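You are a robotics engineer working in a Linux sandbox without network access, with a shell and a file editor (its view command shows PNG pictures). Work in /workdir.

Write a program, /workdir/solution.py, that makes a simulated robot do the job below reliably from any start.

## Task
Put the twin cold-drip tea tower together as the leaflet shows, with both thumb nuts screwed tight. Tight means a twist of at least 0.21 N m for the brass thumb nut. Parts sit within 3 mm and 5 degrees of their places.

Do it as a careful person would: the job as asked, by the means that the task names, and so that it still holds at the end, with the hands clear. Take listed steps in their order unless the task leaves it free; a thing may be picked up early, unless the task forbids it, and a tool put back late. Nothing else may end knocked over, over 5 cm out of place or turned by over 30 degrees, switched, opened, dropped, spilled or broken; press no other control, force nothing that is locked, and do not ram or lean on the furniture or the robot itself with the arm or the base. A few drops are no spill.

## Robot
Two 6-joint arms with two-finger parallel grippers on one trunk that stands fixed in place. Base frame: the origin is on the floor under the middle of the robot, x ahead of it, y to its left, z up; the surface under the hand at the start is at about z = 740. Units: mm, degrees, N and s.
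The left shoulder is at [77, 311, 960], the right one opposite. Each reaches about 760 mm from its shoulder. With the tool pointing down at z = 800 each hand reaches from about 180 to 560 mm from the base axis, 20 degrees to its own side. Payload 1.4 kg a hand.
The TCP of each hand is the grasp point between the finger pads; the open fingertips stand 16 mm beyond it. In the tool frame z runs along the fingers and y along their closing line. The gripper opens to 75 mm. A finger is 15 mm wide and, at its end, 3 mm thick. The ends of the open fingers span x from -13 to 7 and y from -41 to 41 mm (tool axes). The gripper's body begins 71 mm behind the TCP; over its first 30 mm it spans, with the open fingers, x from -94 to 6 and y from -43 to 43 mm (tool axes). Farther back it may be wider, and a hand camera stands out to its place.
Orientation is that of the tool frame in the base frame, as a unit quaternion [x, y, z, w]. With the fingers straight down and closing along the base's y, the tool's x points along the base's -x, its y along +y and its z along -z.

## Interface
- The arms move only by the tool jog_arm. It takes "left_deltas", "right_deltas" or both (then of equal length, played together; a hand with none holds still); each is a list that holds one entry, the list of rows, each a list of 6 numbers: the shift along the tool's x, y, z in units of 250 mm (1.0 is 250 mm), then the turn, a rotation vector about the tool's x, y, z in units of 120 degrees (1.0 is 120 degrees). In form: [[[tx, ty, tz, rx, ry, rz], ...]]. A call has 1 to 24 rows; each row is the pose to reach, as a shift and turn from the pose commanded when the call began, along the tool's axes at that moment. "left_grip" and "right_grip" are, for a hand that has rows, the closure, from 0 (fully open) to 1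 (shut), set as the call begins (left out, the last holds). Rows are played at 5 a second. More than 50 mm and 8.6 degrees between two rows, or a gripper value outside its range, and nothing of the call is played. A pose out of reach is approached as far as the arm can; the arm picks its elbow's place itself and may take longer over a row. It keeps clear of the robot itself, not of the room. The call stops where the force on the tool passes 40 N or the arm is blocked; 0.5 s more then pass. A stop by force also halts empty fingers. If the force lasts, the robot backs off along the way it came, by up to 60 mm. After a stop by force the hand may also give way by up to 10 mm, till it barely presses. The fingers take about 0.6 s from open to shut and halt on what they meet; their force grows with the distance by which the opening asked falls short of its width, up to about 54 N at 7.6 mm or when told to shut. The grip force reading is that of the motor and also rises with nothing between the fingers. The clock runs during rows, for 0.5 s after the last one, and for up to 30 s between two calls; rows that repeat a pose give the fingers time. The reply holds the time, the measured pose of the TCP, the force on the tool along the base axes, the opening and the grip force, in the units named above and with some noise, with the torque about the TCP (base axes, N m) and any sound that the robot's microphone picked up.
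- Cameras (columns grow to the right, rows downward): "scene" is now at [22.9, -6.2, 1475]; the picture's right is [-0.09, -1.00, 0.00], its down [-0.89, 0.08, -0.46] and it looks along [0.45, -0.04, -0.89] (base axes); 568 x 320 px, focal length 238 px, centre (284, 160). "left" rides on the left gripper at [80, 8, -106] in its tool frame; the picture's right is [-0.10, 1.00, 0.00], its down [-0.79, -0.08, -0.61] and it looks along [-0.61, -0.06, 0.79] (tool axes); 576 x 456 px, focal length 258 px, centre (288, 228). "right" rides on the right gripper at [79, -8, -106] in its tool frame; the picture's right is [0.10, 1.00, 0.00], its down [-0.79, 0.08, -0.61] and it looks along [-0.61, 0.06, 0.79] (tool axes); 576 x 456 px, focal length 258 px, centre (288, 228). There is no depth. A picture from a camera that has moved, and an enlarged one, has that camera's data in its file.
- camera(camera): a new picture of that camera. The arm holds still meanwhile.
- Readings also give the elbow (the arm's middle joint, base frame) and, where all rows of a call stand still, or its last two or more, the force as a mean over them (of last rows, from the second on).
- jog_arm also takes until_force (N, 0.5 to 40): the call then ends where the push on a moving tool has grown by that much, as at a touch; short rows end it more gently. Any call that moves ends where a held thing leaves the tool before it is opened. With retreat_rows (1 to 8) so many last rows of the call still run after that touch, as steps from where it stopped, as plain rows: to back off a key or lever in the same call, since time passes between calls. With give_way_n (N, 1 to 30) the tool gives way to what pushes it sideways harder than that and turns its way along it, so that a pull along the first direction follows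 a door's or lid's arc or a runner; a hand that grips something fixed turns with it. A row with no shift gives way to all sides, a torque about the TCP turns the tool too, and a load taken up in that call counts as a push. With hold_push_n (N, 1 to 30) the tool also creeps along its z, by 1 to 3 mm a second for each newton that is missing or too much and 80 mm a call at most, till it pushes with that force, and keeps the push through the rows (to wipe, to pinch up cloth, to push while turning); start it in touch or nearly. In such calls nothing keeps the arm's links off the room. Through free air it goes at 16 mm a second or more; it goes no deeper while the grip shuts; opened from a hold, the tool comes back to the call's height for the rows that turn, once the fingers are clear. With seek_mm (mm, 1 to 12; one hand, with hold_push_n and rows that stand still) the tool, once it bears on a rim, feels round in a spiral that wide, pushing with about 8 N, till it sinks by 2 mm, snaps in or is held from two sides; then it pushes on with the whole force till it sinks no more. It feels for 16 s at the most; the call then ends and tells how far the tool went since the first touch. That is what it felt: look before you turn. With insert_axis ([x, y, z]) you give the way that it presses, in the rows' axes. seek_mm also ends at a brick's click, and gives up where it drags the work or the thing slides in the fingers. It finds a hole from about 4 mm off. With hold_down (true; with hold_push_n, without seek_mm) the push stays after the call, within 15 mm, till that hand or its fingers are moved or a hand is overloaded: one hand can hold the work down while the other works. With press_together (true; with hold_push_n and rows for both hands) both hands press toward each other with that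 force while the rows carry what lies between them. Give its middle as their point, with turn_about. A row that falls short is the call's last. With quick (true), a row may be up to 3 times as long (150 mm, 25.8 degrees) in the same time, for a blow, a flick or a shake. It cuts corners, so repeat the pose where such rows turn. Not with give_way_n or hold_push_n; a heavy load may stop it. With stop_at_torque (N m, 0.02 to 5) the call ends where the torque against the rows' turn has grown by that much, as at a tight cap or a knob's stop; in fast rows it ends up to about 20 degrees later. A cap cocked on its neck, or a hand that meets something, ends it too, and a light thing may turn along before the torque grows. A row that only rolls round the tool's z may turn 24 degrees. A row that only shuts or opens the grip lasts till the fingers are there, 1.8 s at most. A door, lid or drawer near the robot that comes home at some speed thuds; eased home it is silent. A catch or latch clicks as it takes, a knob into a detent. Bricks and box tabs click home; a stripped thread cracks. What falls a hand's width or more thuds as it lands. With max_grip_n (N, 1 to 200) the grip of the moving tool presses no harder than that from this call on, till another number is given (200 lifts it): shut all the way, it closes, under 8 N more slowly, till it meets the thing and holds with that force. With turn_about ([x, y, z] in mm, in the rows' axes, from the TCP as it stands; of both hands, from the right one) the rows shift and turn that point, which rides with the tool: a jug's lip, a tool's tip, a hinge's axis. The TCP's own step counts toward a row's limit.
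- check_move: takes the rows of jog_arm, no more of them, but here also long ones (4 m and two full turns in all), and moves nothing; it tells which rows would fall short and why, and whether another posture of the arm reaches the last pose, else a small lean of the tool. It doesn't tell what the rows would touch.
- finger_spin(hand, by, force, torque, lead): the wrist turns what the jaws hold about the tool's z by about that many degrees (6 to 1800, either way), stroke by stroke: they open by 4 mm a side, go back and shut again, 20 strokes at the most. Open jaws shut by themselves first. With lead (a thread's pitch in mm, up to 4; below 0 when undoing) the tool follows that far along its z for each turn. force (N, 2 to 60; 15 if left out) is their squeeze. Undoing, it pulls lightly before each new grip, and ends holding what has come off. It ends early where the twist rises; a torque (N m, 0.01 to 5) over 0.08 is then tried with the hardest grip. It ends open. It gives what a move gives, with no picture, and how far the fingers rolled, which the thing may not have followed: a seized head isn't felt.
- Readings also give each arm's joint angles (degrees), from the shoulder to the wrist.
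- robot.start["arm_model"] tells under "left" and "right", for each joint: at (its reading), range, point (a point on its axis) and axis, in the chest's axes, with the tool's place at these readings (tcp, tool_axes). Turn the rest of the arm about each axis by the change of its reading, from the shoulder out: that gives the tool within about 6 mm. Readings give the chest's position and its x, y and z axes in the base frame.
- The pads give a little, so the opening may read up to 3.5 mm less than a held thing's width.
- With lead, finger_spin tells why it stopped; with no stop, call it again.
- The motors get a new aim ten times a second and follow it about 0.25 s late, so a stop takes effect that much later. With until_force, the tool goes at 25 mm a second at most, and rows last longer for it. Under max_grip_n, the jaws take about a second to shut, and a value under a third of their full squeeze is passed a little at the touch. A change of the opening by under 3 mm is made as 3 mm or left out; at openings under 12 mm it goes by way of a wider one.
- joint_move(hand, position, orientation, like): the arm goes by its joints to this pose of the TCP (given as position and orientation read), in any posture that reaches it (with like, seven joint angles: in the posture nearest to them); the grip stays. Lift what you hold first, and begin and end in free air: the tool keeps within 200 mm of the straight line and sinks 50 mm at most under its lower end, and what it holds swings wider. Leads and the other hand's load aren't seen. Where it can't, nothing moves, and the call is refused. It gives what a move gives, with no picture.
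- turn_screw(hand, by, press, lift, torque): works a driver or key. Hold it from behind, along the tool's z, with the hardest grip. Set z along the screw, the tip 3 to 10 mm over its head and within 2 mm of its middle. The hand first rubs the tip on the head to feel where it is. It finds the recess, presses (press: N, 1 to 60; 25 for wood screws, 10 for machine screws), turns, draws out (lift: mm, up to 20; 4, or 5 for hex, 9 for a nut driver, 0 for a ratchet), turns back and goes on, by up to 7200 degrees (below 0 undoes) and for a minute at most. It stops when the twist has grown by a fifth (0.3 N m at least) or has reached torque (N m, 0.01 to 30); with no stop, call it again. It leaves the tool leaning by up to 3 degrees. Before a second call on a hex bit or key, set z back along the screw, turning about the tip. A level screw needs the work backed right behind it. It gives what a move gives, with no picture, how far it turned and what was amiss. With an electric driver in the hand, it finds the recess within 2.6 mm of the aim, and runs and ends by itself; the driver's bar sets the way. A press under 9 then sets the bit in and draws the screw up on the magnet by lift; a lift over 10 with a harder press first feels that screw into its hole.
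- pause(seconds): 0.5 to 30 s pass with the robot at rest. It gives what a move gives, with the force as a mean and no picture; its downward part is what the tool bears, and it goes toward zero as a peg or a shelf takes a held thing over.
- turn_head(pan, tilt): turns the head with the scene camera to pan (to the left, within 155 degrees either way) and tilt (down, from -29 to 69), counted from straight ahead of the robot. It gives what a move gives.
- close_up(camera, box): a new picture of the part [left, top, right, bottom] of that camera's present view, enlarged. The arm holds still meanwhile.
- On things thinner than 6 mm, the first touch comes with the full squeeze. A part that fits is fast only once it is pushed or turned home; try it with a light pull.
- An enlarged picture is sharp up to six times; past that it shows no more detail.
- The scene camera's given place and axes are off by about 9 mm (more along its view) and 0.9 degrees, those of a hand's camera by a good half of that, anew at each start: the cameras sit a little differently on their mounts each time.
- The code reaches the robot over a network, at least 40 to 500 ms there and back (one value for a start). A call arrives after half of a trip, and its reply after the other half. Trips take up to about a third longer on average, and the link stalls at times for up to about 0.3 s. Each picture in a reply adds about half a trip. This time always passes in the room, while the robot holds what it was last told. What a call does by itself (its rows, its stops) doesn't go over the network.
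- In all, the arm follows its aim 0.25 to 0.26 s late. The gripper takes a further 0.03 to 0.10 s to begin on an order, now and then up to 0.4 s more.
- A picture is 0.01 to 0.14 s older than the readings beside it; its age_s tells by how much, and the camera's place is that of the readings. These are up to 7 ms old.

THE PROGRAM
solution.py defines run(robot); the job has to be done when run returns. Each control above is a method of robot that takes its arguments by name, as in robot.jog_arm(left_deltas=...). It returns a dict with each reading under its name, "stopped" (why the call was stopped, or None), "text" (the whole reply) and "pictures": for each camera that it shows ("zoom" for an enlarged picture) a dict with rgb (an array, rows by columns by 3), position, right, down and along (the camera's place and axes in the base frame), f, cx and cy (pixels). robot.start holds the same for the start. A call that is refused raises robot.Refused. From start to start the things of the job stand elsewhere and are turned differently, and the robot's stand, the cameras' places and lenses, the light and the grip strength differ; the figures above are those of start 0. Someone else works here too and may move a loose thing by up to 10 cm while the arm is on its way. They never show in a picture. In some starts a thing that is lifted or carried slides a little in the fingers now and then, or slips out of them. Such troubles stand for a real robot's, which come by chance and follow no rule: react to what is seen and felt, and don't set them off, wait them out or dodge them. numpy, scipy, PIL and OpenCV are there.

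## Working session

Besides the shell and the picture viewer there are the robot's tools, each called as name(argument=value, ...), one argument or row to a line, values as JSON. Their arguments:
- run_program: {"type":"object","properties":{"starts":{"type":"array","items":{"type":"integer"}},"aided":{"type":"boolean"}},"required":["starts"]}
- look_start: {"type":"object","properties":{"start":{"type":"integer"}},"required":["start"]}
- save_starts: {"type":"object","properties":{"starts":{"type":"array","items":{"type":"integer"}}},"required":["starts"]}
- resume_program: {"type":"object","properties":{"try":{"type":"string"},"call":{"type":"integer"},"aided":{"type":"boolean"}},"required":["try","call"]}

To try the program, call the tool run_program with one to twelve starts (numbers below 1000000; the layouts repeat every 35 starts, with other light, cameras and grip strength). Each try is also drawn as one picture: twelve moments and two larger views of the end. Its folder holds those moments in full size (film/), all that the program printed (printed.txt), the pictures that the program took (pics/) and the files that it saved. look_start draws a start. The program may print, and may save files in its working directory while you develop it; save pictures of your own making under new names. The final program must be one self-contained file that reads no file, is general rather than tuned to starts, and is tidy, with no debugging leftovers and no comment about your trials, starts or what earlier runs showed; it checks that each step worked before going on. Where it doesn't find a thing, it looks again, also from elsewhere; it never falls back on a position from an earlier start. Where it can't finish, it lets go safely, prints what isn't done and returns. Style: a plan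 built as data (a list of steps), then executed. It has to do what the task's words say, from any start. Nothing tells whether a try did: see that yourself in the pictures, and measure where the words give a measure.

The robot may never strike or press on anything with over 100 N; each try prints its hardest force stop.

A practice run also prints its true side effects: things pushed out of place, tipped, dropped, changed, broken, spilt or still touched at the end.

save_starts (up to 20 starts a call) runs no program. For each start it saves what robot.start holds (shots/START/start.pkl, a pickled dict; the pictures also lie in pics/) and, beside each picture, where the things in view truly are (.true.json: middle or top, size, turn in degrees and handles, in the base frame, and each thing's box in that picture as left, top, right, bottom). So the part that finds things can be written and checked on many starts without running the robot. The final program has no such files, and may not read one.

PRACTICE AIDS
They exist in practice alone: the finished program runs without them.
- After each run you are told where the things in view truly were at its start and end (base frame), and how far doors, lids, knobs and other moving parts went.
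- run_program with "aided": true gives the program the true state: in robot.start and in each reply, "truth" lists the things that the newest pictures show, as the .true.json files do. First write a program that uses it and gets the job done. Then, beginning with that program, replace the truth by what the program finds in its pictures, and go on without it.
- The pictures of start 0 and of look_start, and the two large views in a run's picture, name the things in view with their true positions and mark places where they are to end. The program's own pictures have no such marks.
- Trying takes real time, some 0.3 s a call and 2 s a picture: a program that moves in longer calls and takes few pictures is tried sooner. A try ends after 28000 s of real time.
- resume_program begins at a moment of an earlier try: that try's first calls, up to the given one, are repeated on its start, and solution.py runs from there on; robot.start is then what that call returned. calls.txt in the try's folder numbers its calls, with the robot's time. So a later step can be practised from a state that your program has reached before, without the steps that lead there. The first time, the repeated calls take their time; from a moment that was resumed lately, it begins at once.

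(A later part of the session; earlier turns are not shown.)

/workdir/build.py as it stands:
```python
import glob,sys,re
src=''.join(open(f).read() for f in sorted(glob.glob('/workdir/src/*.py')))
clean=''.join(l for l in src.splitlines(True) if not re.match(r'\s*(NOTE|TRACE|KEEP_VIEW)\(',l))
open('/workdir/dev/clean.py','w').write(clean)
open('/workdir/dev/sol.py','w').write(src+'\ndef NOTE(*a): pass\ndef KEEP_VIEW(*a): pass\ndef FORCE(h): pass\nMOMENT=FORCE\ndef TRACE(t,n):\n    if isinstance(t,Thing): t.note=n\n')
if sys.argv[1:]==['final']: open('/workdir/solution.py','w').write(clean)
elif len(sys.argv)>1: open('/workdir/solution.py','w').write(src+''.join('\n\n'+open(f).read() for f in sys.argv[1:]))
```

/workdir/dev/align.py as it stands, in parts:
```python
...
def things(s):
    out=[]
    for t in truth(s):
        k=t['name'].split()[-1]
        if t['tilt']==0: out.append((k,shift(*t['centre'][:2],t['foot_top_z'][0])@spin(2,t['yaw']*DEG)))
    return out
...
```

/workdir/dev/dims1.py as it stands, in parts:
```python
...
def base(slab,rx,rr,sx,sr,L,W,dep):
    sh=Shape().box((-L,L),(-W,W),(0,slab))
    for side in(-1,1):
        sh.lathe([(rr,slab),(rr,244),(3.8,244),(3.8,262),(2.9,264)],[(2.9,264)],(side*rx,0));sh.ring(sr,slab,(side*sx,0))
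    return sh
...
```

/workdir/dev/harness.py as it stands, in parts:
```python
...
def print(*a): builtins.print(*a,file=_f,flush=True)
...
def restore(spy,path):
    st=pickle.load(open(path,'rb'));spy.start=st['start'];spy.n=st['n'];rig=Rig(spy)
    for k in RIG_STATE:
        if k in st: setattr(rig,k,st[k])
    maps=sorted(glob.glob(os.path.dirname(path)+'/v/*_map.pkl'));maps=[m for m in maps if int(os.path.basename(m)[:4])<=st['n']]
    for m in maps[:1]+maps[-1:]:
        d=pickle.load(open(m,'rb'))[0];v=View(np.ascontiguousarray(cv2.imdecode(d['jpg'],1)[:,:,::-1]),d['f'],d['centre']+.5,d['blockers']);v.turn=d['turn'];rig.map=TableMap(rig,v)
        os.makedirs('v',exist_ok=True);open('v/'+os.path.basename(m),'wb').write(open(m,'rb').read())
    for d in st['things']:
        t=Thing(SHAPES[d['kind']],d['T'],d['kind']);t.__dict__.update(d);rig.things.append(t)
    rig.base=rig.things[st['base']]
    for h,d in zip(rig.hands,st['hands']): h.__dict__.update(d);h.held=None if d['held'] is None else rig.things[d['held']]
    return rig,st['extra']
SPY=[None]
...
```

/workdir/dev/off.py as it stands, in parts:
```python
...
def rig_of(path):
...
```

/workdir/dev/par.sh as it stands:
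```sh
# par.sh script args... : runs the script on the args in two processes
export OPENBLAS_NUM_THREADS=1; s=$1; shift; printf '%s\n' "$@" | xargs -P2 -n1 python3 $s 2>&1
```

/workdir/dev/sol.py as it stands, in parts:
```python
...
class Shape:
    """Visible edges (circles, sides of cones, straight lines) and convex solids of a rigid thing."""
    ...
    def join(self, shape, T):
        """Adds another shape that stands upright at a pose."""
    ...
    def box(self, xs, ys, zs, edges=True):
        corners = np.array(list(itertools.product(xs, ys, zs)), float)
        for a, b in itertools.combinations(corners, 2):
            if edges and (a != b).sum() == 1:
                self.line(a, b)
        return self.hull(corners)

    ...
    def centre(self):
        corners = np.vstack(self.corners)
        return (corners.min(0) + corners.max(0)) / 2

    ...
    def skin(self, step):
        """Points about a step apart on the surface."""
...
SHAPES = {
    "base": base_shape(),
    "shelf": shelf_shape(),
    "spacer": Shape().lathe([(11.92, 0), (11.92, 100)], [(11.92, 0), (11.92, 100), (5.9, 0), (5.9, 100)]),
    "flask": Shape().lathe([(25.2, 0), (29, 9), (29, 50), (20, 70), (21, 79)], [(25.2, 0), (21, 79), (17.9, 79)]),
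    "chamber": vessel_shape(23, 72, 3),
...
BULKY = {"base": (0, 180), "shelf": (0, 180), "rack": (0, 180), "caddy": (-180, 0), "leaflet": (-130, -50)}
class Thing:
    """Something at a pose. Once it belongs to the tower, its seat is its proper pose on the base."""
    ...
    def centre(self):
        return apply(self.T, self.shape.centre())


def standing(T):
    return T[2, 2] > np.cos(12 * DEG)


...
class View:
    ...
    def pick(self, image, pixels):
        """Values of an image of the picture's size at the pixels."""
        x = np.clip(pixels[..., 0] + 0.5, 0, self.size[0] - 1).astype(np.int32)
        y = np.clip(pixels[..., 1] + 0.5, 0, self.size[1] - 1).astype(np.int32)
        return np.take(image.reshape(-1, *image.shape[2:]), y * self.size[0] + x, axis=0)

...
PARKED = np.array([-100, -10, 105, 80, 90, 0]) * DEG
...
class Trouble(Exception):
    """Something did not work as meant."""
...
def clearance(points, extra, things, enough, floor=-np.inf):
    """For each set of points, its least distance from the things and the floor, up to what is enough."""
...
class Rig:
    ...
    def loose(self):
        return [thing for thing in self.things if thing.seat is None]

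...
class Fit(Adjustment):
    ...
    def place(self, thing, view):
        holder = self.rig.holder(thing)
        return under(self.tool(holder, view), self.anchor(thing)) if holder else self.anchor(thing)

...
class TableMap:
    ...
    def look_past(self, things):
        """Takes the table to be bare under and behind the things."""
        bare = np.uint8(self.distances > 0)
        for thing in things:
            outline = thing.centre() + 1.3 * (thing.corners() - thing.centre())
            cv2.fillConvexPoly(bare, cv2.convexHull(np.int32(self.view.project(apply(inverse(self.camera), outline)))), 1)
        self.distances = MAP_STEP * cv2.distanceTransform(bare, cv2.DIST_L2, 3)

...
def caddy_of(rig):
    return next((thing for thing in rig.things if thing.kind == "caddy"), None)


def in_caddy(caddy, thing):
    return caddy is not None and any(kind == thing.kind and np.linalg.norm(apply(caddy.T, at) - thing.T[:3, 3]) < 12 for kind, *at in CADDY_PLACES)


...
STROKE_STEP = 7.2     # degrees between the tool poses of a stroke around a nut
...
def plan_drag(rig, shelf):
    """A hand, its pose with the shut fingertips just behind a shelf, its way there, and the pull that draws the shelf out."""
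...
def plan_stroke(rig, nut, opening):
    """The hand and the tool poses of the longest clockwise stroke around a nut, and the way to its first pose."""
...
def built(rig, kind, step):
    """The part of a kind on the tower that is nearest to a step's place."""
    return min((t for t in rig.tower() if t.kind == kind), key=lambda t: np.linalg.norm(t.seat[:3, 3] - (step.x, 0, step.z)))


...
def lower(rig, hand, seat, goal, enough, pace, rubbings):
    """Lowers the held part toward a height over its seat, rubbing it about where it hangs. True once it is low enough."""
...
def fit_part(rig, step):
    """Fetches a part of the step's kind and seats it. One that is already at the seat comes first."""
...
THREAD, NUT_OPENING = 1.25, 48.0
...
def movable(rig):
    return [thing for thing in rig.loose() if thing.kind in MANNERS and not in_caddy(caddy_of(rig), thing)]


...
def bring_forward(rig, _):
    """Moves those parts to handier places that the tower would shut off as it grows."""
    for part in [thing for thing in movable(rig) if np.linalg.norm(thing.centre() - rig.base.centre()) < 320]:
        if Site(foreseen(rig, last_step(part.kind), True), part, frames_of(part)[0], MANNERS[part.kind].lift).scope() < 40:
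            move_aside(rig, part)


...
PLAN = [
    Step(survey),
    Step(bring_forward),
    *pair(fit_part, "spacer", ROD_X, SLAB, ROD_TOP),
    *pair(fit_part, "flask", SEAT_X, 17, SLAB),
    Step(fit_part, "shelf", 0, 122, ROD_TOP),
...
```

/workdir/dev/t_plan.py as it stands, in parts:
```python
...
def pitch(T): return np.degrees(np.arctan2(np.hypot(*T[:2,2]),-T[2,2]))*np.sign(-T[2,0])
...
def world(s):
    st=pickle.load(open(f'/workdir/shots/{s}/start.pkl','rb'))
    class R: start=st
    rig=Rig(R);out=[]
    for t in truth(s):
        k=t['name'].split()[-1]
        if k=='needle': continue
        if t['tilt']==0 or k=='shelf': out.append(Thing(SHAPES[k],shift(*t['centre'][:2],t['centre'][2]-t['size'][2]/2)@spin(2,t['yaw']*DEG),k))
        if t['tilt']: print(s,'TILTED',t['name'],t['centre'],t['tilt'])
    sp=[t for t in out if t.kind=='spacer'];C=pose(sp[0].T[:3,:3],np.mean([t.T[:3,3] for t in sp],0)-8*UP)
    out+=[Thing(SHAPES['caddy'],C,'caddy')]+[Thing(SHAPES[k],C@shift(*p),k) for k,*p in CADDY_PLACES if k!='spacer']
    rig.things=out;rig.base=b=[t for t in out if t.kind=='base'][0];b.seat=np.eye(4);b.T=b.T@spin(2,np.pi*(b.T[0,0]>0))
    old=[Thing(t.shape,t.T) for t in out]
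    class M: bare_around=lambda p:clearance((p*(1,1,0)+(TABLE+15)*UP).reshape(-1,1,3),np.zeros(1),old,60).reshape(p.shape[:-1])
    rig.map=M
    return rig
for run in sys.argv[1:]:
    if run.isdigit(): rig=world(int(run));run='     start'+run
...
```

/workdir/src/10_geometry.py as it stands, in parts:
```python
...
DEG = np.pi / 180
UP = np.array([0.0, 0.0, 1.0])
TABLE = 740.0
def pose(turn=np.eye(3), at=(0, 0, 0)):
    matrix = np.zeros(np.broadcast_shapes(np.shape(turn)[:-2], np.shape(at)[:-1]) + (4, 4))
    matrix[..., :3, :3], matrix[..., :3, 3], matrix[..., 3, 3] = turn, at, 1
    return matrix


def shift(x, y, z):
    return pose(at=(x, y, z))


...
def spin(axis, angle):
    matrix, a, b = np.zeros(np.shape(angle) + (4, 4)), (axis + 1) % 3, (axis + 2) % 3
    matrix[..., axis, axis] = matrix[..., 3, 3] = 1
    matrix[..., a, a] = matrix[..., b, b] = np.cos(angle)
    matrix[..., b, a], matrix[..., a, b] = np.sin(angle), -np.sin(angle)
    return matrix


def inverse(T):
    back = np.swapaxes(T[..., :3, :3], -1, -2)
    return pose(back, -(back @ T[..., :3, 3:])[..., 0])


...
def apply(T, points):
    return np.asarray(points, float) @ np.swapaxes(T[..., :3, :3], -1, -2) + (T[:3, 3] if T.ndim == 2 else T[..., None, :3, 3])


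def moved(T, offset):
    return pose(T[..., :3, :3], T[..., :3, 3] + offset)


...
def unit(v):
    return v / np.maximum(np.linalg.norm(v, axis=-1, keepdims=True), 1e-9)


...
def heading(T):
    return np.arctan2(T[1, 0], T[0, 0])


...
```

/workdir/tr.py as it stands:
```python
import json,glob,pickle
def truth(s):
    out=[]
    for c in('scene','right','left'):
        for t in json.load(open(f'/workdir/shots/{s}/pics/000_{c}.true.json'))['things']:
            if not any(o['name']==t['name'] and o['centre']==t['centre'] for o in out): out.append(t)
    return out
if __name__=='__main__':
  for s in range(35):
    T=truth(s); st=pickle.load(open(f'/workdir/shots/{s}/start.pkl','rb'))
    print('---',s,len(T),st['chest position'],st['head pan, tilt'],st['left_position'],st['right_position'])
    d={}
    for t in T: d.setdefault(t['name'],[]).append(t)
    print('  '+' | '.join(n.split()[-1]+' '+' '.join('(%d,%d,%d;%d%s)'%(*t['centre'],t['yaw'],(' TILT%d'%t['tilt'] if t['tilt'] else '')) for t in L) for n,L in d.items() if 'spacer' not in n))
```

```bash
cd /workdir && export OPENBLAS_NUM_THREADS=1 && python3 - <<'E'
s=open('dev/off.py').read()
s=s.replace("    rig.base=rig.things[st['base']]\n","    rig.base=rig.things[st['base']]\n    if rig.map: rig.map.look_past(t for t in movable(rig) if t.kind!='shelf')\n")
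open('dev/off.py','w').write(s)
s=open('dev/harness.py').read()
s=s.replace("    rig.base=rig.things[st['base']]\n","    rig.base=rig.things[st['base']];rig.map.look_past(t for t in movable(rig) if t.kind!='shelf')\n")
open('dev/harness.py','w').write(s)
s=open('dev/t_plan.py').read()
s=s[:s.index('for run in sys.argv[1:]:')]+'''
def shuffle(rig,seed):
    # a new layout: small parts thrown anew among the big ones, big ones jittered
    rng=np.random.default_rng(seed);cad=caddy_of(rig);load=[t for t in rig.loose() if in_caddy(cad,t)];shelves=[t for t in rig.things if t.kind=='shelf']
    small=[t for t in movable(rig) if t.kind!='shelf'];groups=[[rig.base],[cad]+load,shelves]+[[t] for t in rig.things if t.kind=='rack']+[[t] for t in small]
    placed=[t for t in rig.things if t.kind=='leaflet']
    for g in groups:
        for k in range(3000):
            c=g[0].centre()*(1,1,0);big=g[0].kind in BULKY;w=min(1,30/(k+1)) if g[0] is rig.base else 1
            to=c+rng.normal(size=3)*(25,40,0)*w*(1+k/300) if big else np.array([rng.uniform(200,560),rng.uniform(-480,480),0])
            M=shift(*to)@spin(2,rng.normal()*10*DEG)@shift(*-c)
            if not big and min(np.hypot(to[0]-60,abs(to[1])-300),999)>560: continue
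            P=np.vstack([apply(M@t.T,t.shape.skin(15)) for t in g])
            if P[:,0].min()>150 and (not placed or clearance(P[None],np.zeros(len(P)),placed,40)[0]>22): break
        for t in g: t.T=M@t.T
        placed+=g
    old=[Thing(t.shape,t.T) for t in rig.things if t.kind in BULKY and t.kind!='shelf']+[Thing(Shape().box((-125,125),(-62,62),(0,30)),pose(shelves[0].T[:3,:3],np.mean([t.T[:3,3]*(1,1,0) for t in shelves],0)+TABLE*UP))]
    class M: bare_around=lambda p:np.minimum(clearance((p*(1,1,0)+(TABLE+15)*UP).reshape(-1,1,3),np.zeros(1),old,60).reshape(p.shape[:-1]),np.minimum(p[...,0]-180,530-np.abs(p[...,1])))
    rig.map=M
def dry(rig):
    o=[]
    for h in rig.hands: h.q=h.aim=PARKED
    rig.travel=rig.look=lambda *a,**k:None
    def tk(rig,p,g):
        h=g.hand;h.held=p;p.T=g.source@g.pick@inverse(g.place);h.grip=inverse(g.place)
        o.append('%s%s:%s%d%s/%.0f'%(p.kind[:2],'~'*(not standing(g.source)),h.name[0],round(pitch(g.place)),'@%d'%round(abs(g.place[0,3]),-1) if p.kind=='shelf' else '',g.ease))
    def pd(rig,h,T): h.held.T=T;h.held=None;o[-1]=o[-1].upper()+'>(%d,%d)'%tuple(T[:2,3])
    def lg(rig,h): h.held=None
    def cs(rig,v,p,st): p.seat=shift(st.x,0,st.z);return True
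    def do(rig,p):
        if p.kind!='shelf' or p.centre()[0]>270: raise Trouble('nohand')
        h,_,_,pull=plan_drag(rig,p);p.T=moved(p.T,pull-11*unit(pull));o.append('DRAG')
    sol.take,sol.put_down,sol.let_go,sol.check_seat,sol.draw_out=tk,pd,lg,cs,do
    sol.raise_hand=sol.follow_tower=sol.enter=sol.bring_home=lambda *a:1
    sol.NOTE=lambda *a:a[0]=='blocker' and o.append('BLOCKER')
    bring_forward(rig,None)
    for st in PLAN[2:]:
        seat=shift(st.x,0,st.z);T=rig.base.T@seat
        if st.action is screw_tight:
            n=built(rig,'nut',st);n.seat=seat;n.T=T
            try: h,tools,w=plan_stroke(rig,n,NUT_OPENING);o.append('S:%s%d/%d'%(h.name[0],pitch(tools[0]),STROKE_STEP*(len(tools)-1)))
            except Trouble: o.append('S:XXXX')
            continue
        try: fit_part(rig,st)
        except Trouble as t:
            c=[t for t in rig.loose() if t.kind==st.kind];o.append(st.kind[:2]+(':XXXX%s'%[p.centre()[:2].astype(int).tolist() for p in c] if c else ':none'))
            p=c[0] if c else Thing(SHAPES[st.kind],T,st.kind);rig.things+=[p]*(not c);p.T=T;p.seat=seat
    return o
def load(run):
    if '.' in run: rig=world(int(run.split('.')[0]));shuffle(rig,int(run.replace('.','')));return rig
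    return world(int(run)) if run.isdigit() else rig_of(sorted(glob.glob(run+'/ck_*'))[0])
if __name__=='__main__':
  for run in sys.argv[1:]:
    rig=load(run);t0=time.time();o=dry(rig)
    if not os.environ.get('ALL'): o=[w for w in o if w!=w.lower() and not (w[:2]=='S:' and 'X' not in w) or w.endswith(('/0','/1','/2'))]
    print(run[-12:],int(run.split('start')[-1].split('.')[0])%35,rig.base.T[:2,3].astype(int),round(heading(rig.base.T)/DEG),' '.join(o),'%.0fs'%(time.time()-t0),flush=True)
'''
s=s.replace("        if t['tilt']: print(s,'TILTED',t['name'],t['centre'],t['tilt'])\n","")
open('dev/t_plan.py','w').write(s)
E
L=$(for n in 105 107 108 109 110 111 112 113 114 115 116 117 118 119 120 121 122 123 124 125 126 127 128 141 145 164 166 167 168 169 173; do ls -d runs/*_start$n | while read d; do ls $d/ck_* >/dev/null 2>&1 && echo $d; done | tail -1; done); echo $L > dev/layouts.txt; time bash dev/par.sh dev/t_plan.py $L 25 30 31 32 34 | cut -c1-220
```

```text
Still running in the background as job /tmp/bash_jobs.1000/52a616144b97 (pid 8830).
```

```bash
sleep 200; cat /tmp/bash_jobs.1000/52a616144b97/stdout /tmp/bash_jobs.1000/52a616144b97/stderr; ps aux | grep t_plan | head
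```

```text
agent     8962  0.0  0.1   5260  4216 ?        S    22:31   0:00 bash dev/par.sh dev/t_plan.py runs/028_start105 runs/028_start107 runs/028_start108 runs/028_start109 runs/028_start110 runs/028_start111 runs/028_start112 runs/028_start113 runs/028_start114 runs/028_start115 runs/028_start116 runs/029_start117 runs/029_start118 runs/029_start119 runs/029_start120 runs/029_start121 runs/029_start122 runs/029_start123 runs/029_start124 runs/029_start125 runs/029_start126 runs/029_start127 runs/029_start128 runs/030_start141 runs/030_start145 runs/030_start164 runs/032_start166 runs/032_start167 runs/030_start168 runs/030_start169 runs/030_start173 25 30 31 32 34
agent     8965  0.0  0.0   3528  2408 ?        S    22:31   0:00 xargs -P2 -n1 python3 dev/t_plan.py
agent     9018  0.0  0.0   4320  2692 ?        S    22:44   0:00 grep t_plan
```

```bash
cat /tmp/bash_jobs.1000/52a616144b97/stdout /tmp/bash_jobs.1000/52a616144b97/stderr
```

```text
028_start105 0 [443   2] 141 TA~:R-70/11>(320,-175) 38s
028_start107 2 [364 -24] -125 SH:L-24@80/3>(295,100) 43s
028_start108 3 [250 -34] 101 CH~:R90/10>(563,-418) LI:R-10/12>(370,-25) 57s
028_start109 4 [461  23] -105 BLOCKER TA:L30/12>(370,175) SH~:L0@0/7>(270,75) sh:r48@60/2 BLOCKER TA:L30/12>(295,-175) SH:L-32@80/6>(295,50) 72s
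028_start110 5 [388  25] 93 TA~:R120/12>(297,-185) 49s
028_start111 6 [443 -31] -132 SH:L0@30/9>(345,75) 47s
028_start112 7 [411 151] -178  39s
028_start113 8 [404 -38] 90  44s
028_start114 9 [488  57] -107  42s
028_start115 10 [348 -93] -103 CH~:R130/9>(302,-343) 55s
028_start116 11 [464 -10] 93 TA:R50/12>(320,100) sh:l48@60/1 42s
029_start117 12 [ 382 -120] 93  52s
029_start118 13 [317 -53] 141 DRAG 52s
029_start119 14 [ 349 -139] -90  47s
029_start120 15 [447 -87] 90 TA:L70/12>(370,450) 47s
029_start122 17 [461   7] 93 FL:L40/12>(320,125) 47s
029_start121 16 [354 -82] 96 DRAG 57s
029_start123 18 [421   4] -159  44s
029_start124 19 [432 -42] 155 DRAG 50s
029_start125 20 [494 -37] 162  39s
029_start126 21 [330 -33] 91 FL:R-30/9>(545,-425) FI:L-30/8>(445,75) LI:R-30/9>(595,-475) 59s
029_start127 22 [323  44] 91 FI:L0/12>(470,150) 43s
029_start128 23 [442  60] -162 DRAG 50s
030_start141 1 [480  49] -106 TA:L40/12>(395,175) FL:R50/12>(295,-75) BLOCKER TA:R40/12>(420,-375) SH:L0@0/9>(320,-25) DRAG 69s
030_start145 5 [393  21] 92 BLOCKER LI:R20/12>(570,-275) TA~:R120/12>(297,-210) 54s
030_start164 24 [416 -37] 100 SH:R52@60/8>(270,-150) 45s
032_start166 26 [460 -13] 100 FL:R-10/12>(345,-400) BLOCKER LI:L40/12>(395,175) SH:R56@130/5>(295,-100) 58s
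032_start167 27 [339 145] -170  47s
030_start168 28 [487  35] -109 LI:R20/12>(295,-50) 52s
030_start169 29 [333 -82] 179 DRAG 61s
030_start173 33 [354 -11] -173  45s
25 25 [425 -28] -162  42s
30 30 [400 -40] 90  42s
31 31 [491  78] 91  40s
32 32 [465 -83] 92 FI:R30/12>(470,-325) SH:L0@30/9>(270,-25) 52s
34 34 [346  34] 177  43s

real	15m14.412s
user	29m25.290s
sys	0m13.958s
```

```bash
cd /workdir && python3 build.py dev/harness.py && rm -rf runs/02[0-7]_*/pics runs/03*/pics; df -h . | tail -1
```

```text
/dev/vda        252G  4.3G   77G   6% /
```

run_program(
  starts=[176,180,188,203,208,175,177,179,181,190,191,207],
  aided=true,
)

```text
start 176: the program ran to its end; ended at 2351 s after 1003 calls; force stops 0; side effects: none; picture: runs/033_start176/film.png
truly, at the start (base frame, mm): slate tower base middle [470.0, 56.0, 872.0], turned -106.0 degrees; walnut shelf middle [298.0, 341.0, 758.0], turned -87.0 degrees; walnut shelf middle [369.0, 356.0, 758.0], turned -87.0 degrees; bamboo spacer middle [491.0, 349.0, 798.0], turned -112.0 degrees; glass flask middle [607.0, -72.0, 779.0], turned -83.0 degrees; amber leaf chamber middle [589.0, -450.0, 776.0], turned 89.0 degrees; steel filter middle [381.0, -135.0, 774.0], turned -77.0 degrees; blue water tank middle [607.0, 54.0, 786.0], turned -88.0 degrees; walnut lid middle [311.0, -429.0, 749.0], turned 53.0 degrees; drip needle middle [546.0, 326.0, 790.0], turned -112.0 degrees; bamboo spacer middle [513.0, 404.0, 798.0], turned -112.0 degrees; bamboo spacer middle [468.0, 293.0, 798.0], turned -112.0 degrees; glass flask middle [700.0, -192.0, 779.0], turned 152.0 degrees; amber leaf chamber middle [628.0, -328.0, 776.0], turned 79.0 degrees; steel filter middle [368.0, -253.0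, 774.0], turned -60.0 degrees; blue water tank middle [318.0, 56.0, 786.0], turned -103.0 degrees
truly, at the end (base frame, mm): slate tower base middle [470.0, 57.0, 872.0], turned -106.0 degrees; walnut shelf middle [470.0, 57.0, 980.0], turned -106.0 degrees; walnut shelf middle [470.0, 57.0, 868.0], turned -105.0 degrees; bamboo spacer middle [440.0, -51.0, 924.0], turned -165.0 degrees; bamboo spacer middle [440.0, -51.0, 812.0], turned -180.0 degrees; glass flask middle [482.0, 98.0, 796.0], turned -69.0 degrees; amber leaf chamber middle [458.0, 14.0, 890.0], turned 58.0 degrees; steel filter middle [480.0, 100.0, 913.0], turned -63.0 degrees; blue water tank middle [481.0, 100.0, 1012.0], turned -88.0 degrees; walnut lid middle [455.0, 14.0, 1060.0], turned 170.0 degrees; drip needle middle [481.0, 99.0, 1040.0], turned -106.0 degrees; bamboo spacer middle [500.0, 165.0, 924.0], turned -150.0 degrees; bamboo spacer middle [500.0, 165.0, 812.0], turned -135.0 degrees; glass flask middle [459.0, 13.0, 796.0], turned 166.0 degrees; amber leaf chamber middle [481.0, 100.0, 890.0], turned 176.0 degrees; steel filter middle [456.0, 15.0, 913.0], turned -92.0 degrees

start 180: the program ran to its end; ended at 2493 s after 975 calls; force stops 0; side effects: none; picture: runs/033_start180/film.png
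truly, at the start (base frame, mm): slate tower base middle [390.0, 27.0, 872.0], turned -88.0 degrees; walnut shelf middle [290.0, 317.0, 758.0], turned -78.0 degrees; walnut shelf middle [378.0, 335.0, 758.0], turned -78.0 degrees; bamboo spacer middle [496.0, 324.0, 798.0], turned -88.0 degrees; bamboo spacer middle [500.0, 204.0, 798.0], turned -88.0 degrees; glass flask middle [266.0, -221.0, 779.0], turned 156.0 degrees; amber leaf chamber middle [363.0, -407.0, 763.0], turned 75.0 degrees; steel filter middle [353.0, -177.0, 774.0], turned 174.0 degrees; blue water tank middle [589.0, -166.0, 768.0], turned 94.0 degrees; walnut lid middle [334.0, -458.0, 749.0], turned -92.0 degrees; drip needle middle [560.0, 206.0, 790.0], turned -88.0 degrees; bamboo spacer middle [498.0, 264.0, 798.0], turned -88.0 degrees; bamboo spacer middle [502.0, 144.0, 798.0], turned -88.0 degrees; glass flask middle [546.0, -5.0, 779.0], turned -157.0 degrees; amber leaf chamber middle [362.0, -246.0, 776.0], turned 4.0 degrees; steel filter middle [281.0, -44.0, 774.0], turned -102.0 degrees
truly, at the end (base frame, mm): slate tower base middle [390.0, 27.0, 872.0], turned -88.0 degrees; walnut shelf middle [390.0, 27.0, 980.0], turned -88.0 degrees; walnut shelf middle [389.0, 27.0, 868.0], turned -88.0 degrees; bamboo spacer middle [394.0, -84.0, 924.0], turned -148.0 degrees; bamboo spacer middle [386.0, 139.0, 812.0], turned -105.0 degrees; glass flask middle [391.0, -17.0, 796.0], turned -157.0 degrees; amber leaf chamber middle [388.0, 73.0, 890.0], turned -43.0 degrees; steel filter middle [387.0, 72.0, 913.0], turned 147.0 degrees; blue water tank middle [387.0, 72.0, 1012.0], turned 101.0 degrees; walnut lid middle [387.0, 73.0, 1060.0], turned -27.0 degrees; drip needle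 middle [392.0, -18.0, 1040.0], turned -87.0 degrees; bamboo spacer middle [394.0, -85.0, 812.0], turned -147.0 degrees; bamboo spacer middle [386.0, 139.0, 924.0], turned -73.0 degrees; glass flask middle [390.0, 72.0, 796.0], turned 174.0 degrees; amber leaf chamber middle [391.0, -17.0, 890.0], turned 15.0 degrees; steel filter middle [392.0, -18.0, 913.0], turned -54.0 degrees

start 188: the program ran to its end; ended at 2410 s after 1194 calls; force stops 0; side effects: none; picture: runs/033_start188/film.png
truly, at the start (base frame, mm): slate tower base middle [321.0, -54.0, 872.0], turned -39.0 degrees; walnut shelf middle [189.0, 239.0, 758.0], turned -84.0 degrees; walnut shelf middle [278.0, 249.0, 758.0], turned -84.0 degrees; bamboo spacer middle [386.0, 317.0, 798.0], turned -96.0 degrees; bamboo spacer middle [373.0, 198.0, 798.0], turned -96.0 degrees; glass flask middle [308.0, -251.0, 779.0], turned 141.0 degrees; amber leaf chamber middle [330.0, -511.0, 776.0], turned -90.0 degrees; steel filter middle [183.0, -269.0, 774.0], turned 70.0 degrees; blue water tank middle [323.0, -382.0, 774.0], turned 93.0 degrees; walnut lid middle [245.0, -516.0, 749.0], turned -27.0 degrees; bamboo spacer middle [380.0, 257.0, 798.0], turned -96.0 degrees; bamboo spacer middle [367.0, 138.0, 798.0], turned -96.0 degrees; glass flask middle [242.0, -383.0, 779.0], turned -137.0 degrees; amber leaf chamber middle [410.0, -645.0, 776.0], turned 172.0 degrees; steel filter middle [286.0, -620.0, 774.0], turned -162.0 degrees; blue water tank middle [499.0, -415.0, 786.0], turned -90.0 degrees
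truly, at the end (base frame, mm): slate tower base middle [321.0, -54.0, 872.0], turned -39.0 degrees; walnut shelf middle [320.0, -53.0, 980.0], turned -39.0 degrees; walnut shelf middle [321.0, -53.0, 868.0], turned -39.0 degrees; bamboo spacer middle [408.0, -123.0, 924.0], turned -128.0 degrees; bamboo spacer middle [234.0, 17.0, 812.0], turned -114.0 degrees; glass flask middle [355.0, -81.0, 796.0], turned -167.0 degrees; amber leaf chamber middle [356.0, -82.0, 890.0], turned 21.0 degrees; blue water tank middle [285.0, -25.0, 1012.0], turned -6.0 degrees; walnut lid middle [285.0, -26.0, 1060.0], turned 128.0 degrees; drip needle middle [355.0, -82.0, 1040.0], turned -99.0 degrees; bamboo spacer middle [234.0, 16.0, 924.0], turned -174.0 degrees; bamboo spacer middle [408.0, -124.0, 812.0], turned -144.0 degrees; glass flask middle [287.0, -25.0, 796.0], turned -101.0 degrees; amber leaf chamber middle [286.0, -25.0, 890.0], turned -16.0 degrees; blue water tank middle [355.0, -82.0, 1012.0], turned 6.0 degrees; walnut lid middle [354.0, -82.0, 1060.0], turned 153.0 degrees

start 203: the program ran to its end; ended at 1918 s after 971 calls; force stops 0; side effects: none; picture: runs/033_start203/film.png
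truly, at the start (base frame, mm): slate tower base middle [483.0, 33.0, 872.0], turned 71.0 degrees; walnut shelf middle [259.0, 346.0, 758.0], turned -94.0 degrees; walnut shelf middle [349.0, 339.0, 758.0], turned -94.0 degrees; bamboo spacer middle [449.0, 425.0, 798.0], turned -87.0 degrees; bamboo spacer middle [456.0, 305.0, 798.0], turned -87.0 degrees; glass flask middle [247.0, -1.0, 779.0], turned -179.0 degrees; amber leaf chamber middle [318.0, -477.0, 776.0], turned 110.0 degrees; steel filter middle [375.0, -148.0, 774.0], turned 90.0 degrees; blue water tank middle [244.0, -348.0, 786.0], turned 147.0 degrees; walnut lid middle [618.0, -247.0, 749.0], turned -114.0 degrees; bamboo spacer middle [453.0, 365.0, 798.0], turned -87.0 degrees; bamboo spacer middle [459.0, 245.0, 798.0], turned -87.0 degrees; glass flask middle [265.0, -147.0, 779.0], turned 109.0 degrees; amber leaf chamber middle [492.0, -512.0, 776.0], turned -103.0 degrees; steel filter middle [548.0, -373.0, 774.0], turned 138.0 degrees; blue water tank middle [470.0, -273.0, 792.0], turned -90.0 degrees
truly, at the end (base frame, mm): slate tower base middle [536.0, 46.0, 872.0], turned 94.0 degrees; walnut shelf middle [536.0, 46.0, 876.0], turned -87.0 degrees; walnut shelf middle [440.0, 92.0, 852.0], turned -143.0 degrees; bamboo spacer middle [449.0, 425.0, 798.0], turned -87.0 degrees; bamboo spacer middle [542.0, -66.0, 812.0], turned -137.0 degrees; glass flask middle [539.0, 1.0, 796.0], turned -134.0 degrees; amber leaf chamber middle [318.0, -477.0, 776.0], turned 110.0 degrees; steel filter middle [375.0, -148.0, 774.0], turned 90.0 degrees; blue water tank middle [244.0, -348.0, 786.0], turned 147.0 degrees; walnut lid middle [618.0, -247.0, 749.0], turned -114.0 degrees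; drip needle middle [515.0, 308.0, 790.0], turned -86.0 degrees; bamboo spacer middle [453.0, 365.0, 798.0], turned -87.0 degrees; bamboo spacer middle [529.0, 158.0, 812.0], turned -87.0 degrees; glass flask middle [532.0, 90.0, 796.0], turned 79.0 degrees; amber leaf chamber middle [492.0, -512.0, 776.0], turned -103.0 degrees; steel filter middle [548.0, -373.0, 774.0], turned 138.0 degrees

start 208: the program ran to its end; ended at 2045 s after 1021 calls; force stops 0; side effects: drip needle1 on the floor; picture: runs/033_start208/film.png
truly, at the start (base frame, mm): slate tower base middle [361.0, -14.0, 872.0], turned -173.0 degrees; walnut shelf middle [259.0, 241.0, 758.0], turned -85.0 degrees; walnut shelf middle [348.0, 325.0, 758.0], turned 95.0 degrees; bamboo spacer middle [441.0, 328.0, 798.0], turned -74.0 degrees; bamboo spacer middle [475.0, 213.0, 798.0], turned -74.0 degrees; glass flask middle [376.0, -335.0, 779.0], turned -79.0 degrees; amber leaf chamber middle [569.0, -181.0, 776.0], turned -64.0 degrees; steel filter middle [404.0, -167.0, 774.0], turned 80.0 degrees; blue water tank middle [275.0, -149.0, 786.0], turned -35.0 degrees; walnut lid middle [320.0, -584.0, 749.0], turned 30.0 degrees; drip needle middle [532.0, 230.0, 790.0], turned -74.0 degrees; bamboo spacer middle [458.0, 271.0, 798.0], turned -74.0 degrees; bamboo spacer middle [492.0, 156.0, 798.0], turned -74.0 degrees; glass flask middle [471.0, -193.0, 779.0], turned 88.0 degrees; amber leaf chamber middle [320.0, -237.0, 776.0], turned 148.0 degrees; steel filter middle [237.0, -370.0, 774.0], turned -68.0 degrees
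truly, at the end (base frame, mm): slate tower base middle [361.0, -14.0, 872.0], turned -173.0 degrees; walnut shelf middle [361.0, -15.0, 980.0], turned -173.0 degrees; walnut shelf middle [361.0, -14.0, 868.0], turned 7.0 degrees; bamboo spacer middle [250.0, -27.0, 924.0], turned -158.0 degrees; bamboo spacer middle [250.0, -27.0, 812.0], turned -142.0 degrees; glass flask middle [316.0, -18.0, 796.0], turned -56.0 degrees; amber leaf chamber middle [404.0, -8.0, 890.0], turned -27.0 degrees; blue water tank middle [293.0, 75.0, 775.0], turned 25.0 degrees; walnut lid middle [435.0, 134.0, 749.0], turned 112.0 degrees; drip needle middle [406.0, -8.0, 1040.0], turned -143.0 degrees; bamboo spacer middle [472.0, -1.0, 924.0], turned -113.0 degrees; glass flask middle [405.0, -8.0, 796.0], turned 111.0 degrees; blue water tank middle [405.0, -9.0, 1012.0], turned 122.0 degrees; walnut lid middle [406.0, -8.0, 1060.0], turned -93.0 degrees; brass thumb nut middle [472.0, 0.0, 994.0], turned -86.0 degrees; brass thumb nut middle [250.0, -27.0, 994.0], turned -119.0 degrees

start 175: the program ran to its end; ended at 4272 s after 1872 calls; force stops 0; side effects: none; picture: runs/033_start175/film.png
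truly, at the start (base frame, mm): slate tower base middle [440.0, -2.0, 872.0], turned -40.0 degrees; walnut shelf middle [234.0, 265.0, 758.0], turned -85.0 degrees; walnut shelf middle [324.0, 273.0, 758.0], turned -85.0 degrees; bamboo spacer middle [451.0, 358.0, 798.0], turned -82.0 degrees; bamboo spacer middle [467.0, 239.0, 798.0], turned -82.0 degrees; glass flask middle [250.0, -71.0, 779.0], turned -9.0 degrees; amber leaf chamber middle [662.0, -458.0, 776.0], turned -46.0 degrees; steel filter middle [360.0, -232.0, 774.0], turned 120.0 degrees; blue water tank middle [647.0, -367.0, 786.0], turned 55.0 degrees; walnut lid middle [248.0, -352.0, 749.0], turned 17.0 degrees; drip needle middle [526.0, 247.0, 790.0], turned -82.0 degrees; bamboo spacer middle [459.0, 299.0, 798.0], turned -82.0 degrees; bamboo spacer middle [474.0, 180.0, 798.0], turned -82.0 degrees; glass flask middle [372.0, -522.0, 779.0], turned 97.0 degrees; amber leaf chamber middle [489.0, -510.0, 776.0], turned 68.0 degrees; steel filter middle [264.0, -204.0, 774.0], turned 105.0 degrees
truly, at the end (base frame, mm): slate tower base middle [439.0, -4.0, 872.0], turned -40.0 degrees; walnut shelf middle [439.0, -4.0, 980.0], turned -41.0 degrees; walnut shelf middle [439.0, -4.0, 868.0], turned -41.0 degrees; bamboo spacer middle [524.0, -76.0, 924.0], turned -88.0 degrees; bamboo spacer middle [353.0, 69.0, 812.0], turned -131.0 degrees; glass flask middle [405.0, 25.0, 796.0], turned -28.0 degrees; amber leaf chamber middle [404.0, 25.0, 890.0], turned 11.0 degrees; steel filter middle [473.0, -31.0, 913.0], turned 94.0 degrees; blue water tank middle [354.0, 273.0, 786.0], turned 174.0 degrees; walnut lid middle [248.0, -352.0, 749.0], turned 17.0 degrees; bamboo spacer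 middle [354.0, 69.0, 924.0], turned -146.0 degrees; bamboo spacer middle [524.0, -76.0, 812.0], turned -131.0 degrees; glass flask middle [473.0, -33.0, 796.0], turned -173.0 degrees; amber leaf chamber middle [473.0, -32.0, 890.0], turned 158.0 degrees; blue water tank middle [341.0, -355.0, 768.0], turned -85.0 degrees; walnut lid middle [269.0, -441.0, 749.0], turned 92.0 degrees

start 177: the program ran to its end; ended at 1370 s after 625 calls; force stops 0; side effects: none; picture: runs/033_start177/film.png
truly, at the start (base frame, mm): slate tower base middle [368.0, -29.0, 872.0], turned 55.0 degrees; walnut shelf middle [192.0, 308.0, 758.0], turned -91.0 degrees; walnut shelf middle [282.0, 306.0, 758.0], turned -91.0 degrees; bamboo spacer middle [401.0, 388.0, 798.0], turned -80.0 degrees; bamboo spacer middle [421.0, 270.0, 798.0], turned -80.0 degrees; glass flask middle [279.0, -241.0, 779.0], turned -101.0 degrees; amber leaf chamber middle [535.0, -348.0, 776.0], turned 141.0 degrees; steel filter middle [202.0, -215.0, 774.0], turned -171.0 degrees; blue water tank middle [411.0, -227.0, 792.0], turned -89.0 degrees; walnut lid middle [192.0, -341.0, 749.0], turned 24.0 degrees; drip needle middle [481.0, 280.0, 790.0], turned -80.0 degrees; bamboo spacer middle [411.0, 329.0, 798.0], turned -80.0 degrees; bamboo spacer middle [432.0, 211.0, 798.0], turned -80.0 degrees; glass flask middle [303.0, -343.0, 779.0], turned 149.0 degrees; steel filter middle [306.0, -470.0, 774.0], turned 9.0 degrees; blue water tank middle [497.0, -235.0, 786.0], turned -14.0 degrees
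truly, at the end (base frame, mm): slate tower base middle [368.0, -29.0, 872.0], turned 55.0 degrees; walnut shelf middle [192.0, 308.0, 758.0], turned -91.0 degrees; walnut shelf middle [368.0, -29.0, 868.0], turned -125.0 degrees; bamboo spacer middle [304.0, -121.0, 924.0], turned -169.0 degrees; bamboo spacer middle [432.0, 62.0, 812.0], turned -124.0 degrees; glass flask middle [393.0, 6.0, 796.0], turned -20.0 degrees; amber leaf chamber middle [394.0, 7.0, 890.0], turned -179.0 degrees; steel filter middle [343.0, -66.0, 913.0], turned 49.0 degrees; blue water tank middle [411.0, -227.0, 792.0], turned -89.0 degrees; walnut lid middle [192.0, -341.0, 749.0], turned 24.0 degrees; drip needle middle [481.0, 280.0, 790.0], turned -80.0 degrees; bamboo spacer middle [432.0, 62.0, 924.0], turned -140.0 degrees; bamboo spacer middle [303.0, -121.0, 812.0], turned -155.0 degrees; glass flask middle [341.0, -66.0, 796.0], turned -159.0 degrees; amber leaf chamber middle [342.0, -66.0, 890.0], turned -33.0 degrees; steel filter middle [394.0, 8.0, 913.0], turned 155.0 degrees

start 179: the program ran to its end; ended at 1713 s after 937 calls; force stops 0; side effects: none; picture: runs/033_start179/film.png
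truly, at the start (base frame, mm): slate tower base middle [460.0, 27.0, 872.0], turned 75.0 degrees; walnut shelf middle [200.0, 314.0, 758.0], turned -84.0 degrees; walnut shelf middle [337.0, 415.0, 752.0], turned 85.0 degrees; bamboo spacer middle [438.0, 415.0, 798.0], turned -84.0 degrees; bamboo spacer middle [451.0, 296.0, 798.0], turned -84.0 degrees; glass flask middle [302.0, 83.0, 779.0], turned -74.0 degrees; amber leaf chamber middle [213.0, -219.0, 776.0], turned -74.0 degrees; steel filter middle [230.0, -323.0, 774.0], turned -66.0 degrees; blue water tank middle [323.0, -350.0, 786.0], turned -118.0 degrees; drip needle middle [511.0, 302.0, 790.0], turned -84.0 degrees; bamboo spacer middle [444.0, 355.0, 798.0], turned -84.0 degrees; bamboo spacer middle [458.0, 236.0, 798.0], turned -84.0 degrees; glass flask middle [207.0, -46.0, 779.0], turned 163.0 degrees; amber leaf chamber middle [606.0, -370.0, 776.0], turned 124.0 degrees; steel filter middle [328.0, -180.0, 774.0], turned -148.0 degrees; blue water tank middle [314.0, -45.0, 786.0], turned -35.0 degrees
truly, at the end (base frame, mm): slate tower base middle [460.0, 26.0, 872.0], turned 75.0 degrees; walnut shelf middle [200.0, 314.0, 758.0], turned -84.0 degrees; walnut shelf middle [459.0, 27.0, 868.0], turned 75.0 degrees; bamboo spacer middle [432.0, -83.0, 924.0], turned -165.0 degrees; bamboo spacer middle [431.0, -82.0, 812.0], turned -149.0 degrees; glass flask middle [470.0, 70.0, 796.0], turned 168.0 degrees; amber leaf chamber middle [449.0, -17.0, 890.0], turned 31.0 degrees; steel filter middle [448.0, -17.0, 913.0], turned 24.0 degrees; blue water tank middle [323.0, -350.0, 786.0], turned -118.0 degrees; walnut lid middle [284.0, -554.0, 749.0], turned 162.0 degrees; drip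 needle middle [511.0, 302.0, 790.0], turned -84.0 degrees; bamboo spacer middle [488.0, 135.0, 924.0], turned -135.0 degrees; bamboo spacer middle [488.0, 135.0, 812.0], turned -104.0 degrees; glass flask middle [448.0, -16.0, 796.0], turned -166.0 degrees; amber leaf chamber middle [470.0, 70.0, 890.0], turned -148.0 degrees; steel filter middle [469.0, 69.0, 913.0], turned 166.0 degrees

start 181: the program ran to its end; ended at 2438 s after 991 calls; force stops 0; side effects: none; picture: runs/033_start181/film.png
truly, at the start (base frame, mm): slate tower base middle [441.0, -34.0, 872.0], turned -132.0 degrees; walnut shelf middle [229.0, 278.0, 758.0], turned -98.0 degrees; walnut shelf middle [360.0, 355.0, 758.0], turned 92.0 degrees; bamboo spacer middle [449.0, 384.0, 798.0], turned -74.0 degrees; bamboo spacer middle [482.0, 268.0, 798.0], turned -74.0 degrees; glass flask middle [386.0, -300.0, 779.0], turned -7.0 degrees; amber leaf chamber middle [552.0, -518.0, 776.0], turned -19.0 degrees; steel filter middle [224.0, -192.0, 774.0], turned 104.0 degrees; blue water tank middle [393.0, -419.0, 786.0], turned -104.0 degrees; walnut lid middle [261.0, -388.0, 749.0], turned 24.0 degrees; drip needle middle [539.0, 284.0, 790.0], turned -74.0 degrees; bamboo spacer middle [465.0, 326.0, 798.0], turned -74.0 degrees; bamboo spacer middle [498.0, 210.0, 798.0], turned -74.0 degrees; glass flask middle [269.0, -261.0, 779.0], turned 177.0 degrees; amber leaf chamber middle [456.0, -579.0, 776.0], turned -76.0 degrees; steel filter middle [258.0, -113.0, 774.0], turned 43.0 degrees
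truly, at the end (base frame, mm): slate tower base middle [441.0, -34.0, 872.0], turned -133.0 degrees; walnut shelf middle [441.0, -35.0, 980.0], turned -132.0 degrees; walnut shelf middle [441.0, -34.0, 868.0], turned 47.0 degrees; bamboo spacer middle [366.0, -117.0, 924.0], turned -162.0 degrees; bamboo spacer middle [516.0, 48.0, 812.0], turned -117.0 degrees; glass flask middle [470.0, -1.0, 796.0], turned -41.0 degrees; amber leaf chamber middle [470.0, -1.0, 890.0], turned 92.0 degrees; steel filter middle [470.0, -1.0, 913.0], turned 167.0 degrees; blue water tank middle [410.0, -68.0, 1012.0], turned -12.0 degrees; walnut lid middle [411.0, -67.0, 1060.0], turned 135.0 degrees; drip needle middle [472.0, -1.0, 1040.0], turned -75.0 degrees; bamboo spacer middle [516.0, 49.0, 924.0], turned -132.0 degrees; bamboo spacer middle [365.0, -117.0, 812.0], turned -132.0 degrees; glass flask middle [411.0, -67.0, 796.0], turned 178.0 degrees; amber leaf chamber middle [410.0, -67.0, 890.0], turned 42.0 degrees; steel filter middle [409.0, -66.0, 913.0], turned 90.0 degrees

start 190: the program ran to its end; ended at 2578 s after 1132 calls; force stops 0; side effects: drip pegs tipped; drip needle1 on the floor; drip pegs is still touched; picture: runs/033_start190/film.png
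truly, at the start (base frame, mm): slate tower base middle [450.0, -90.0, 872.0], turned -90.0 degrees; walnut shelf middle [277.0, 228.0, 758.0], turned -96.0 degrees; walnut shelf middle [366.0, 219.0, 758.0], turned -96.0 degrees; bamboo spacer middle [451.0, 322.0, 798.0], turned -87.0 degrees; bamboo spacer middle [458.0, 202.0, 798.0], turned -87.0 degrees; glass flask middle [279.0, -269.0, 779.0], turned 94.0 degrees; steel filter middle [297.0, -9.0, 774.0], turned -103.0 degrees; blue water tank middle [610.0, -57.0, 786.0], turned -21.0 degrees; walnut lid middle [296.0, -429.0, 749.0], turned -13.0 degrees; drip needle middle [518.0, 206.0, 790.0], turned -87.0 degrees; bamboo spacer middle [455.0, 262.0, 798.0], turned -87.0 degrees; bamboo spacer middle [462.0, 142.0, 798.0], turned -87.0 degrees; glass flask middle [406.0, -292.0, 779.0], turned -119.0 degrees; steel filter middle [301.0, -134.0, 774.0], turned 77.0 degrees; blue water tank middle [619.0, -275.0, 786.0], turned -77.0 degrees; walnut lid middle [405.0, -448.0, 749.0], turned -45.0 degrees
truly, at the end (base frame, mm): slate tower base middle [450.0, -90.0, 872.0], turned -90.0 degrees; walnut shelf middle [450.0, -90.0, 868.0], turned -90.0 degrees; walnut shelf middle [450.0, -91.0, 980.0], turned -90.0 degrees; bamboo spacer middle [449.0, -202.0, 924.0], turned -135.0 degrees; bamboo spacer middle [450.0, 22.0, 812.0], turned -120.0 degrees; glass flask middle [449.0, -134.0, 796.0], turned 109.0 degrees; amber leaf chamber middle [449.0, -134.0, 890.0], turned -16.0 degrees; steel filter middle [449.0, -45.0, 913.0], turned -147.0 degrees; blue water tank middle [450.0, -136.0, 1012.0], turned -51.0 degrees; walnut lid middle [451.0, -136.0, 1060.0], turned 81.0 degrees; drip needle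 middle [450.0, -47.0, 1040.0], turned -150.0 degrees; bamboo spacer middle [450.0, 22.0, 924.0], turned -150.0 degrees; bamboo spacer middle [449.0, -202.0, 812.0], turned -106.0 degrees; glass flask middle [449.0, -46.0, 796.0], turned -90.0 degrees; amber leaf chamber middle [449.0, -45.0, 890.0], turned 120.0 degrees; steel filter middle [449.0, -134.0, 913.0], turned 17.0 degrees

start 191: the program ran to its end; ended at 2158 s after 966 calls; force stops 0; side effects: none; picture: runs/033_start191/film.png
truly, at the start (base frame, mm): slate tower base middle [355.0, -81.0, 872.0], turned -84.0 degrees; walnut shelf middle [215.0, 213.0, 758.0], turned -91.0 degrees; walnut shelf middle [305.0, 211.0, 758.0], turned -91.0 degrees; bamboo spacer middle [424.0, 331.0, 798.0], turned -87.0 degrees; bamboo spacer middle [429.0, 212.0, 798.0], turned -87.0 degrees; glass flask middle [225.0, -68.0, 779.0], turned -30.0 degrees; amber leaf chamber middle [501.0, -335.0, 776.0], turned -20.0 degrees; steel filter middle [335.0, -267.0, 774.0], turned -153.0 degrees; blue water tank middle [295.0, -543.0, 786.0], turned 26.0 degrees; walnut lid middle [198.0, -549.0, 749.0], turned 105.0 degrees; bamboo spacer middle [426.0, 271.0, 798.0], turned -87.0 degrees; bamboo spacer middle [432.0, 152.0, 798.0], turned -87.0 degrees; glass flask middle [470.0, -605.0, 779.0], turned -92.0 degrees; amber leaf chamber middle [291.0, -430.0, 776.0], turned 21.0 degrees; steel filter middle [186.0, -250.0, 774.0], turned -64.0 degrees; blue water tank middle [487.0, -182.0, 786.0], turned 142.0 degrees
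truly, at the end (base frame, mm): slate tower base middle [355.0, -80.0, 872.0], turned -84.0 degrees; walnut shelf middle [355.0, -80.0, 980.0], turned -84.0 degrees; walnut shelf middle [355.0, -80.0, 868.0], turned -84.0 degrees; bamboo spacer middle [343.0, 31.0, 924.0], turned -159.0 degrees; bamboo spacer middle [343.0, 31.0, 812.0], turned -129.0 degrees; glass flask middle [360.0, -124.0, 796.0], turned 21.0 degrees; amber leaf chamber middle [360.0, -125.0, 890.0], turned -13.0 degrees; steel filter middle [359.0, -125.0, 913.0], turned 168.0 degrees; blue water tank middle [349.0, -35.0, 1012.0], turned 178.0 degrees; walnut lid middle [360.0, -125.0, 1060.0], turned -113.0 degrees; drip needle middle [361.0, -125.0, 1040.0], turned -84.0 degrees; bamboo spacer middle [367.0, -192.0, 924.0], turned -174.0 degrees; bamboo spacer middle [368.0, -191.0, 812.0], turned -143.0 degrees; glass flask middle [351.0, -35.0, 796.0], turned 50.0 degrees; amber leaf chamber middle [350.0, -35.0, 890.0], turned 136.0 degrees; steel filter middle [350.0, -35.0, 913.0], turned 123.0 degrees

start 207: the program ran to its end; ended at 2242 s after 990 calls; force stops 0; side effects: none; picture: runs/033_start207/film.png
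truly, at the start (base frame, mm): slate tower base middle [465.0, -83.0, 872.0], turned -88.0 degrees; walnut shelf middle [291.0, 259.0, 758.0], turned -94.0 degrees; walnut shelf middle [381.0, 252.0, 758.0], turned -94.0 degrees; bamboo spacer middle [525.0, 327.0, 798.0], turned -108.0 degrees; bamboo spacer middle [488.0, 213.0, 798.0], turned -108.0 degrees; glass flask middle [330.0, -289.0, 779.0], turned 89.0 degrees; amber leaf chamber middle [614.0, -237.0, 776.0], turned -36.0 degrees; steel filter middle [609.0, -97.0, 774.0], turned -103.0 degrees; blue water tank middle [317.0, -181.0, 786.0], turned 111.0 degrees; walnut lid middle [309.0, -414.0, 749.0], turned -171.0 degrees; drip needle middle [545.0, 194.0, 790.0], turned -108.0 degrees; bamboo spacer middle [507.0, 270.0, 798.0], turned -108.0 degrees; bamboo spacer middle [470.0, 156.0, 798.0], turned -108.0 degrees; glass flask middle [367.0, -608.0, 779.0], turned -96.0 degrees; amber leaf chamber middle [426.0, -473.0, 776.0], turned 141.0 degrees; steel filter middle [324.0, -81.0, 774.0], turned -126.0 degrees
truly, at the end (base frame, mm): slate tower base middle [465.0, -83.0, 872.0], turned -88.0 degrees; walnut shelf middle [465.0, -82.0, 868.0], turned -89.0 degrees; walnut shelf middle [465.0, -82.0, 980.0], turned -89.0 degrees; bamboo spacer middle [468.0, -194.0, 924.0], turned -152.0 degrees; bamboo spacer middle [461.0, 30.0, 812.0], turned -148.0 degrees; glass flask middle [463.0, -39.0, 796.0], turned 91.0 degrees; amber leaf chamber middle [464.0, -37.0, 890.0], turned -13.0 degrees; steel filter middle [465.0, -127.0, 913.0], turned -72.0 degrees; blue water tank middle [463.0, -37.0, 1012.0], turned 155.0 degrees; walnut lid middle [465.0, -127.0, 1060.0], turned -79.0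 degrees; drip needle middle [464.0, -127.0, 1040.0], turned -103.0 degrees; bamboo spacer middle [461.0, 30.0, 924.0], turned -163.0 degrees; bamboo spacer middle [468.0, -194.0, 812.0], turned -103.0 degrees; glass flask middle [466.0, -127.0, 796.0], turned -89.0 degrees; amber leaf chamber middle [465.0, -127.0, 890.0], turned -157.0 degrees; steel filter middle [463.0, -38.0, 913.0], turned -169.0 degrees
```

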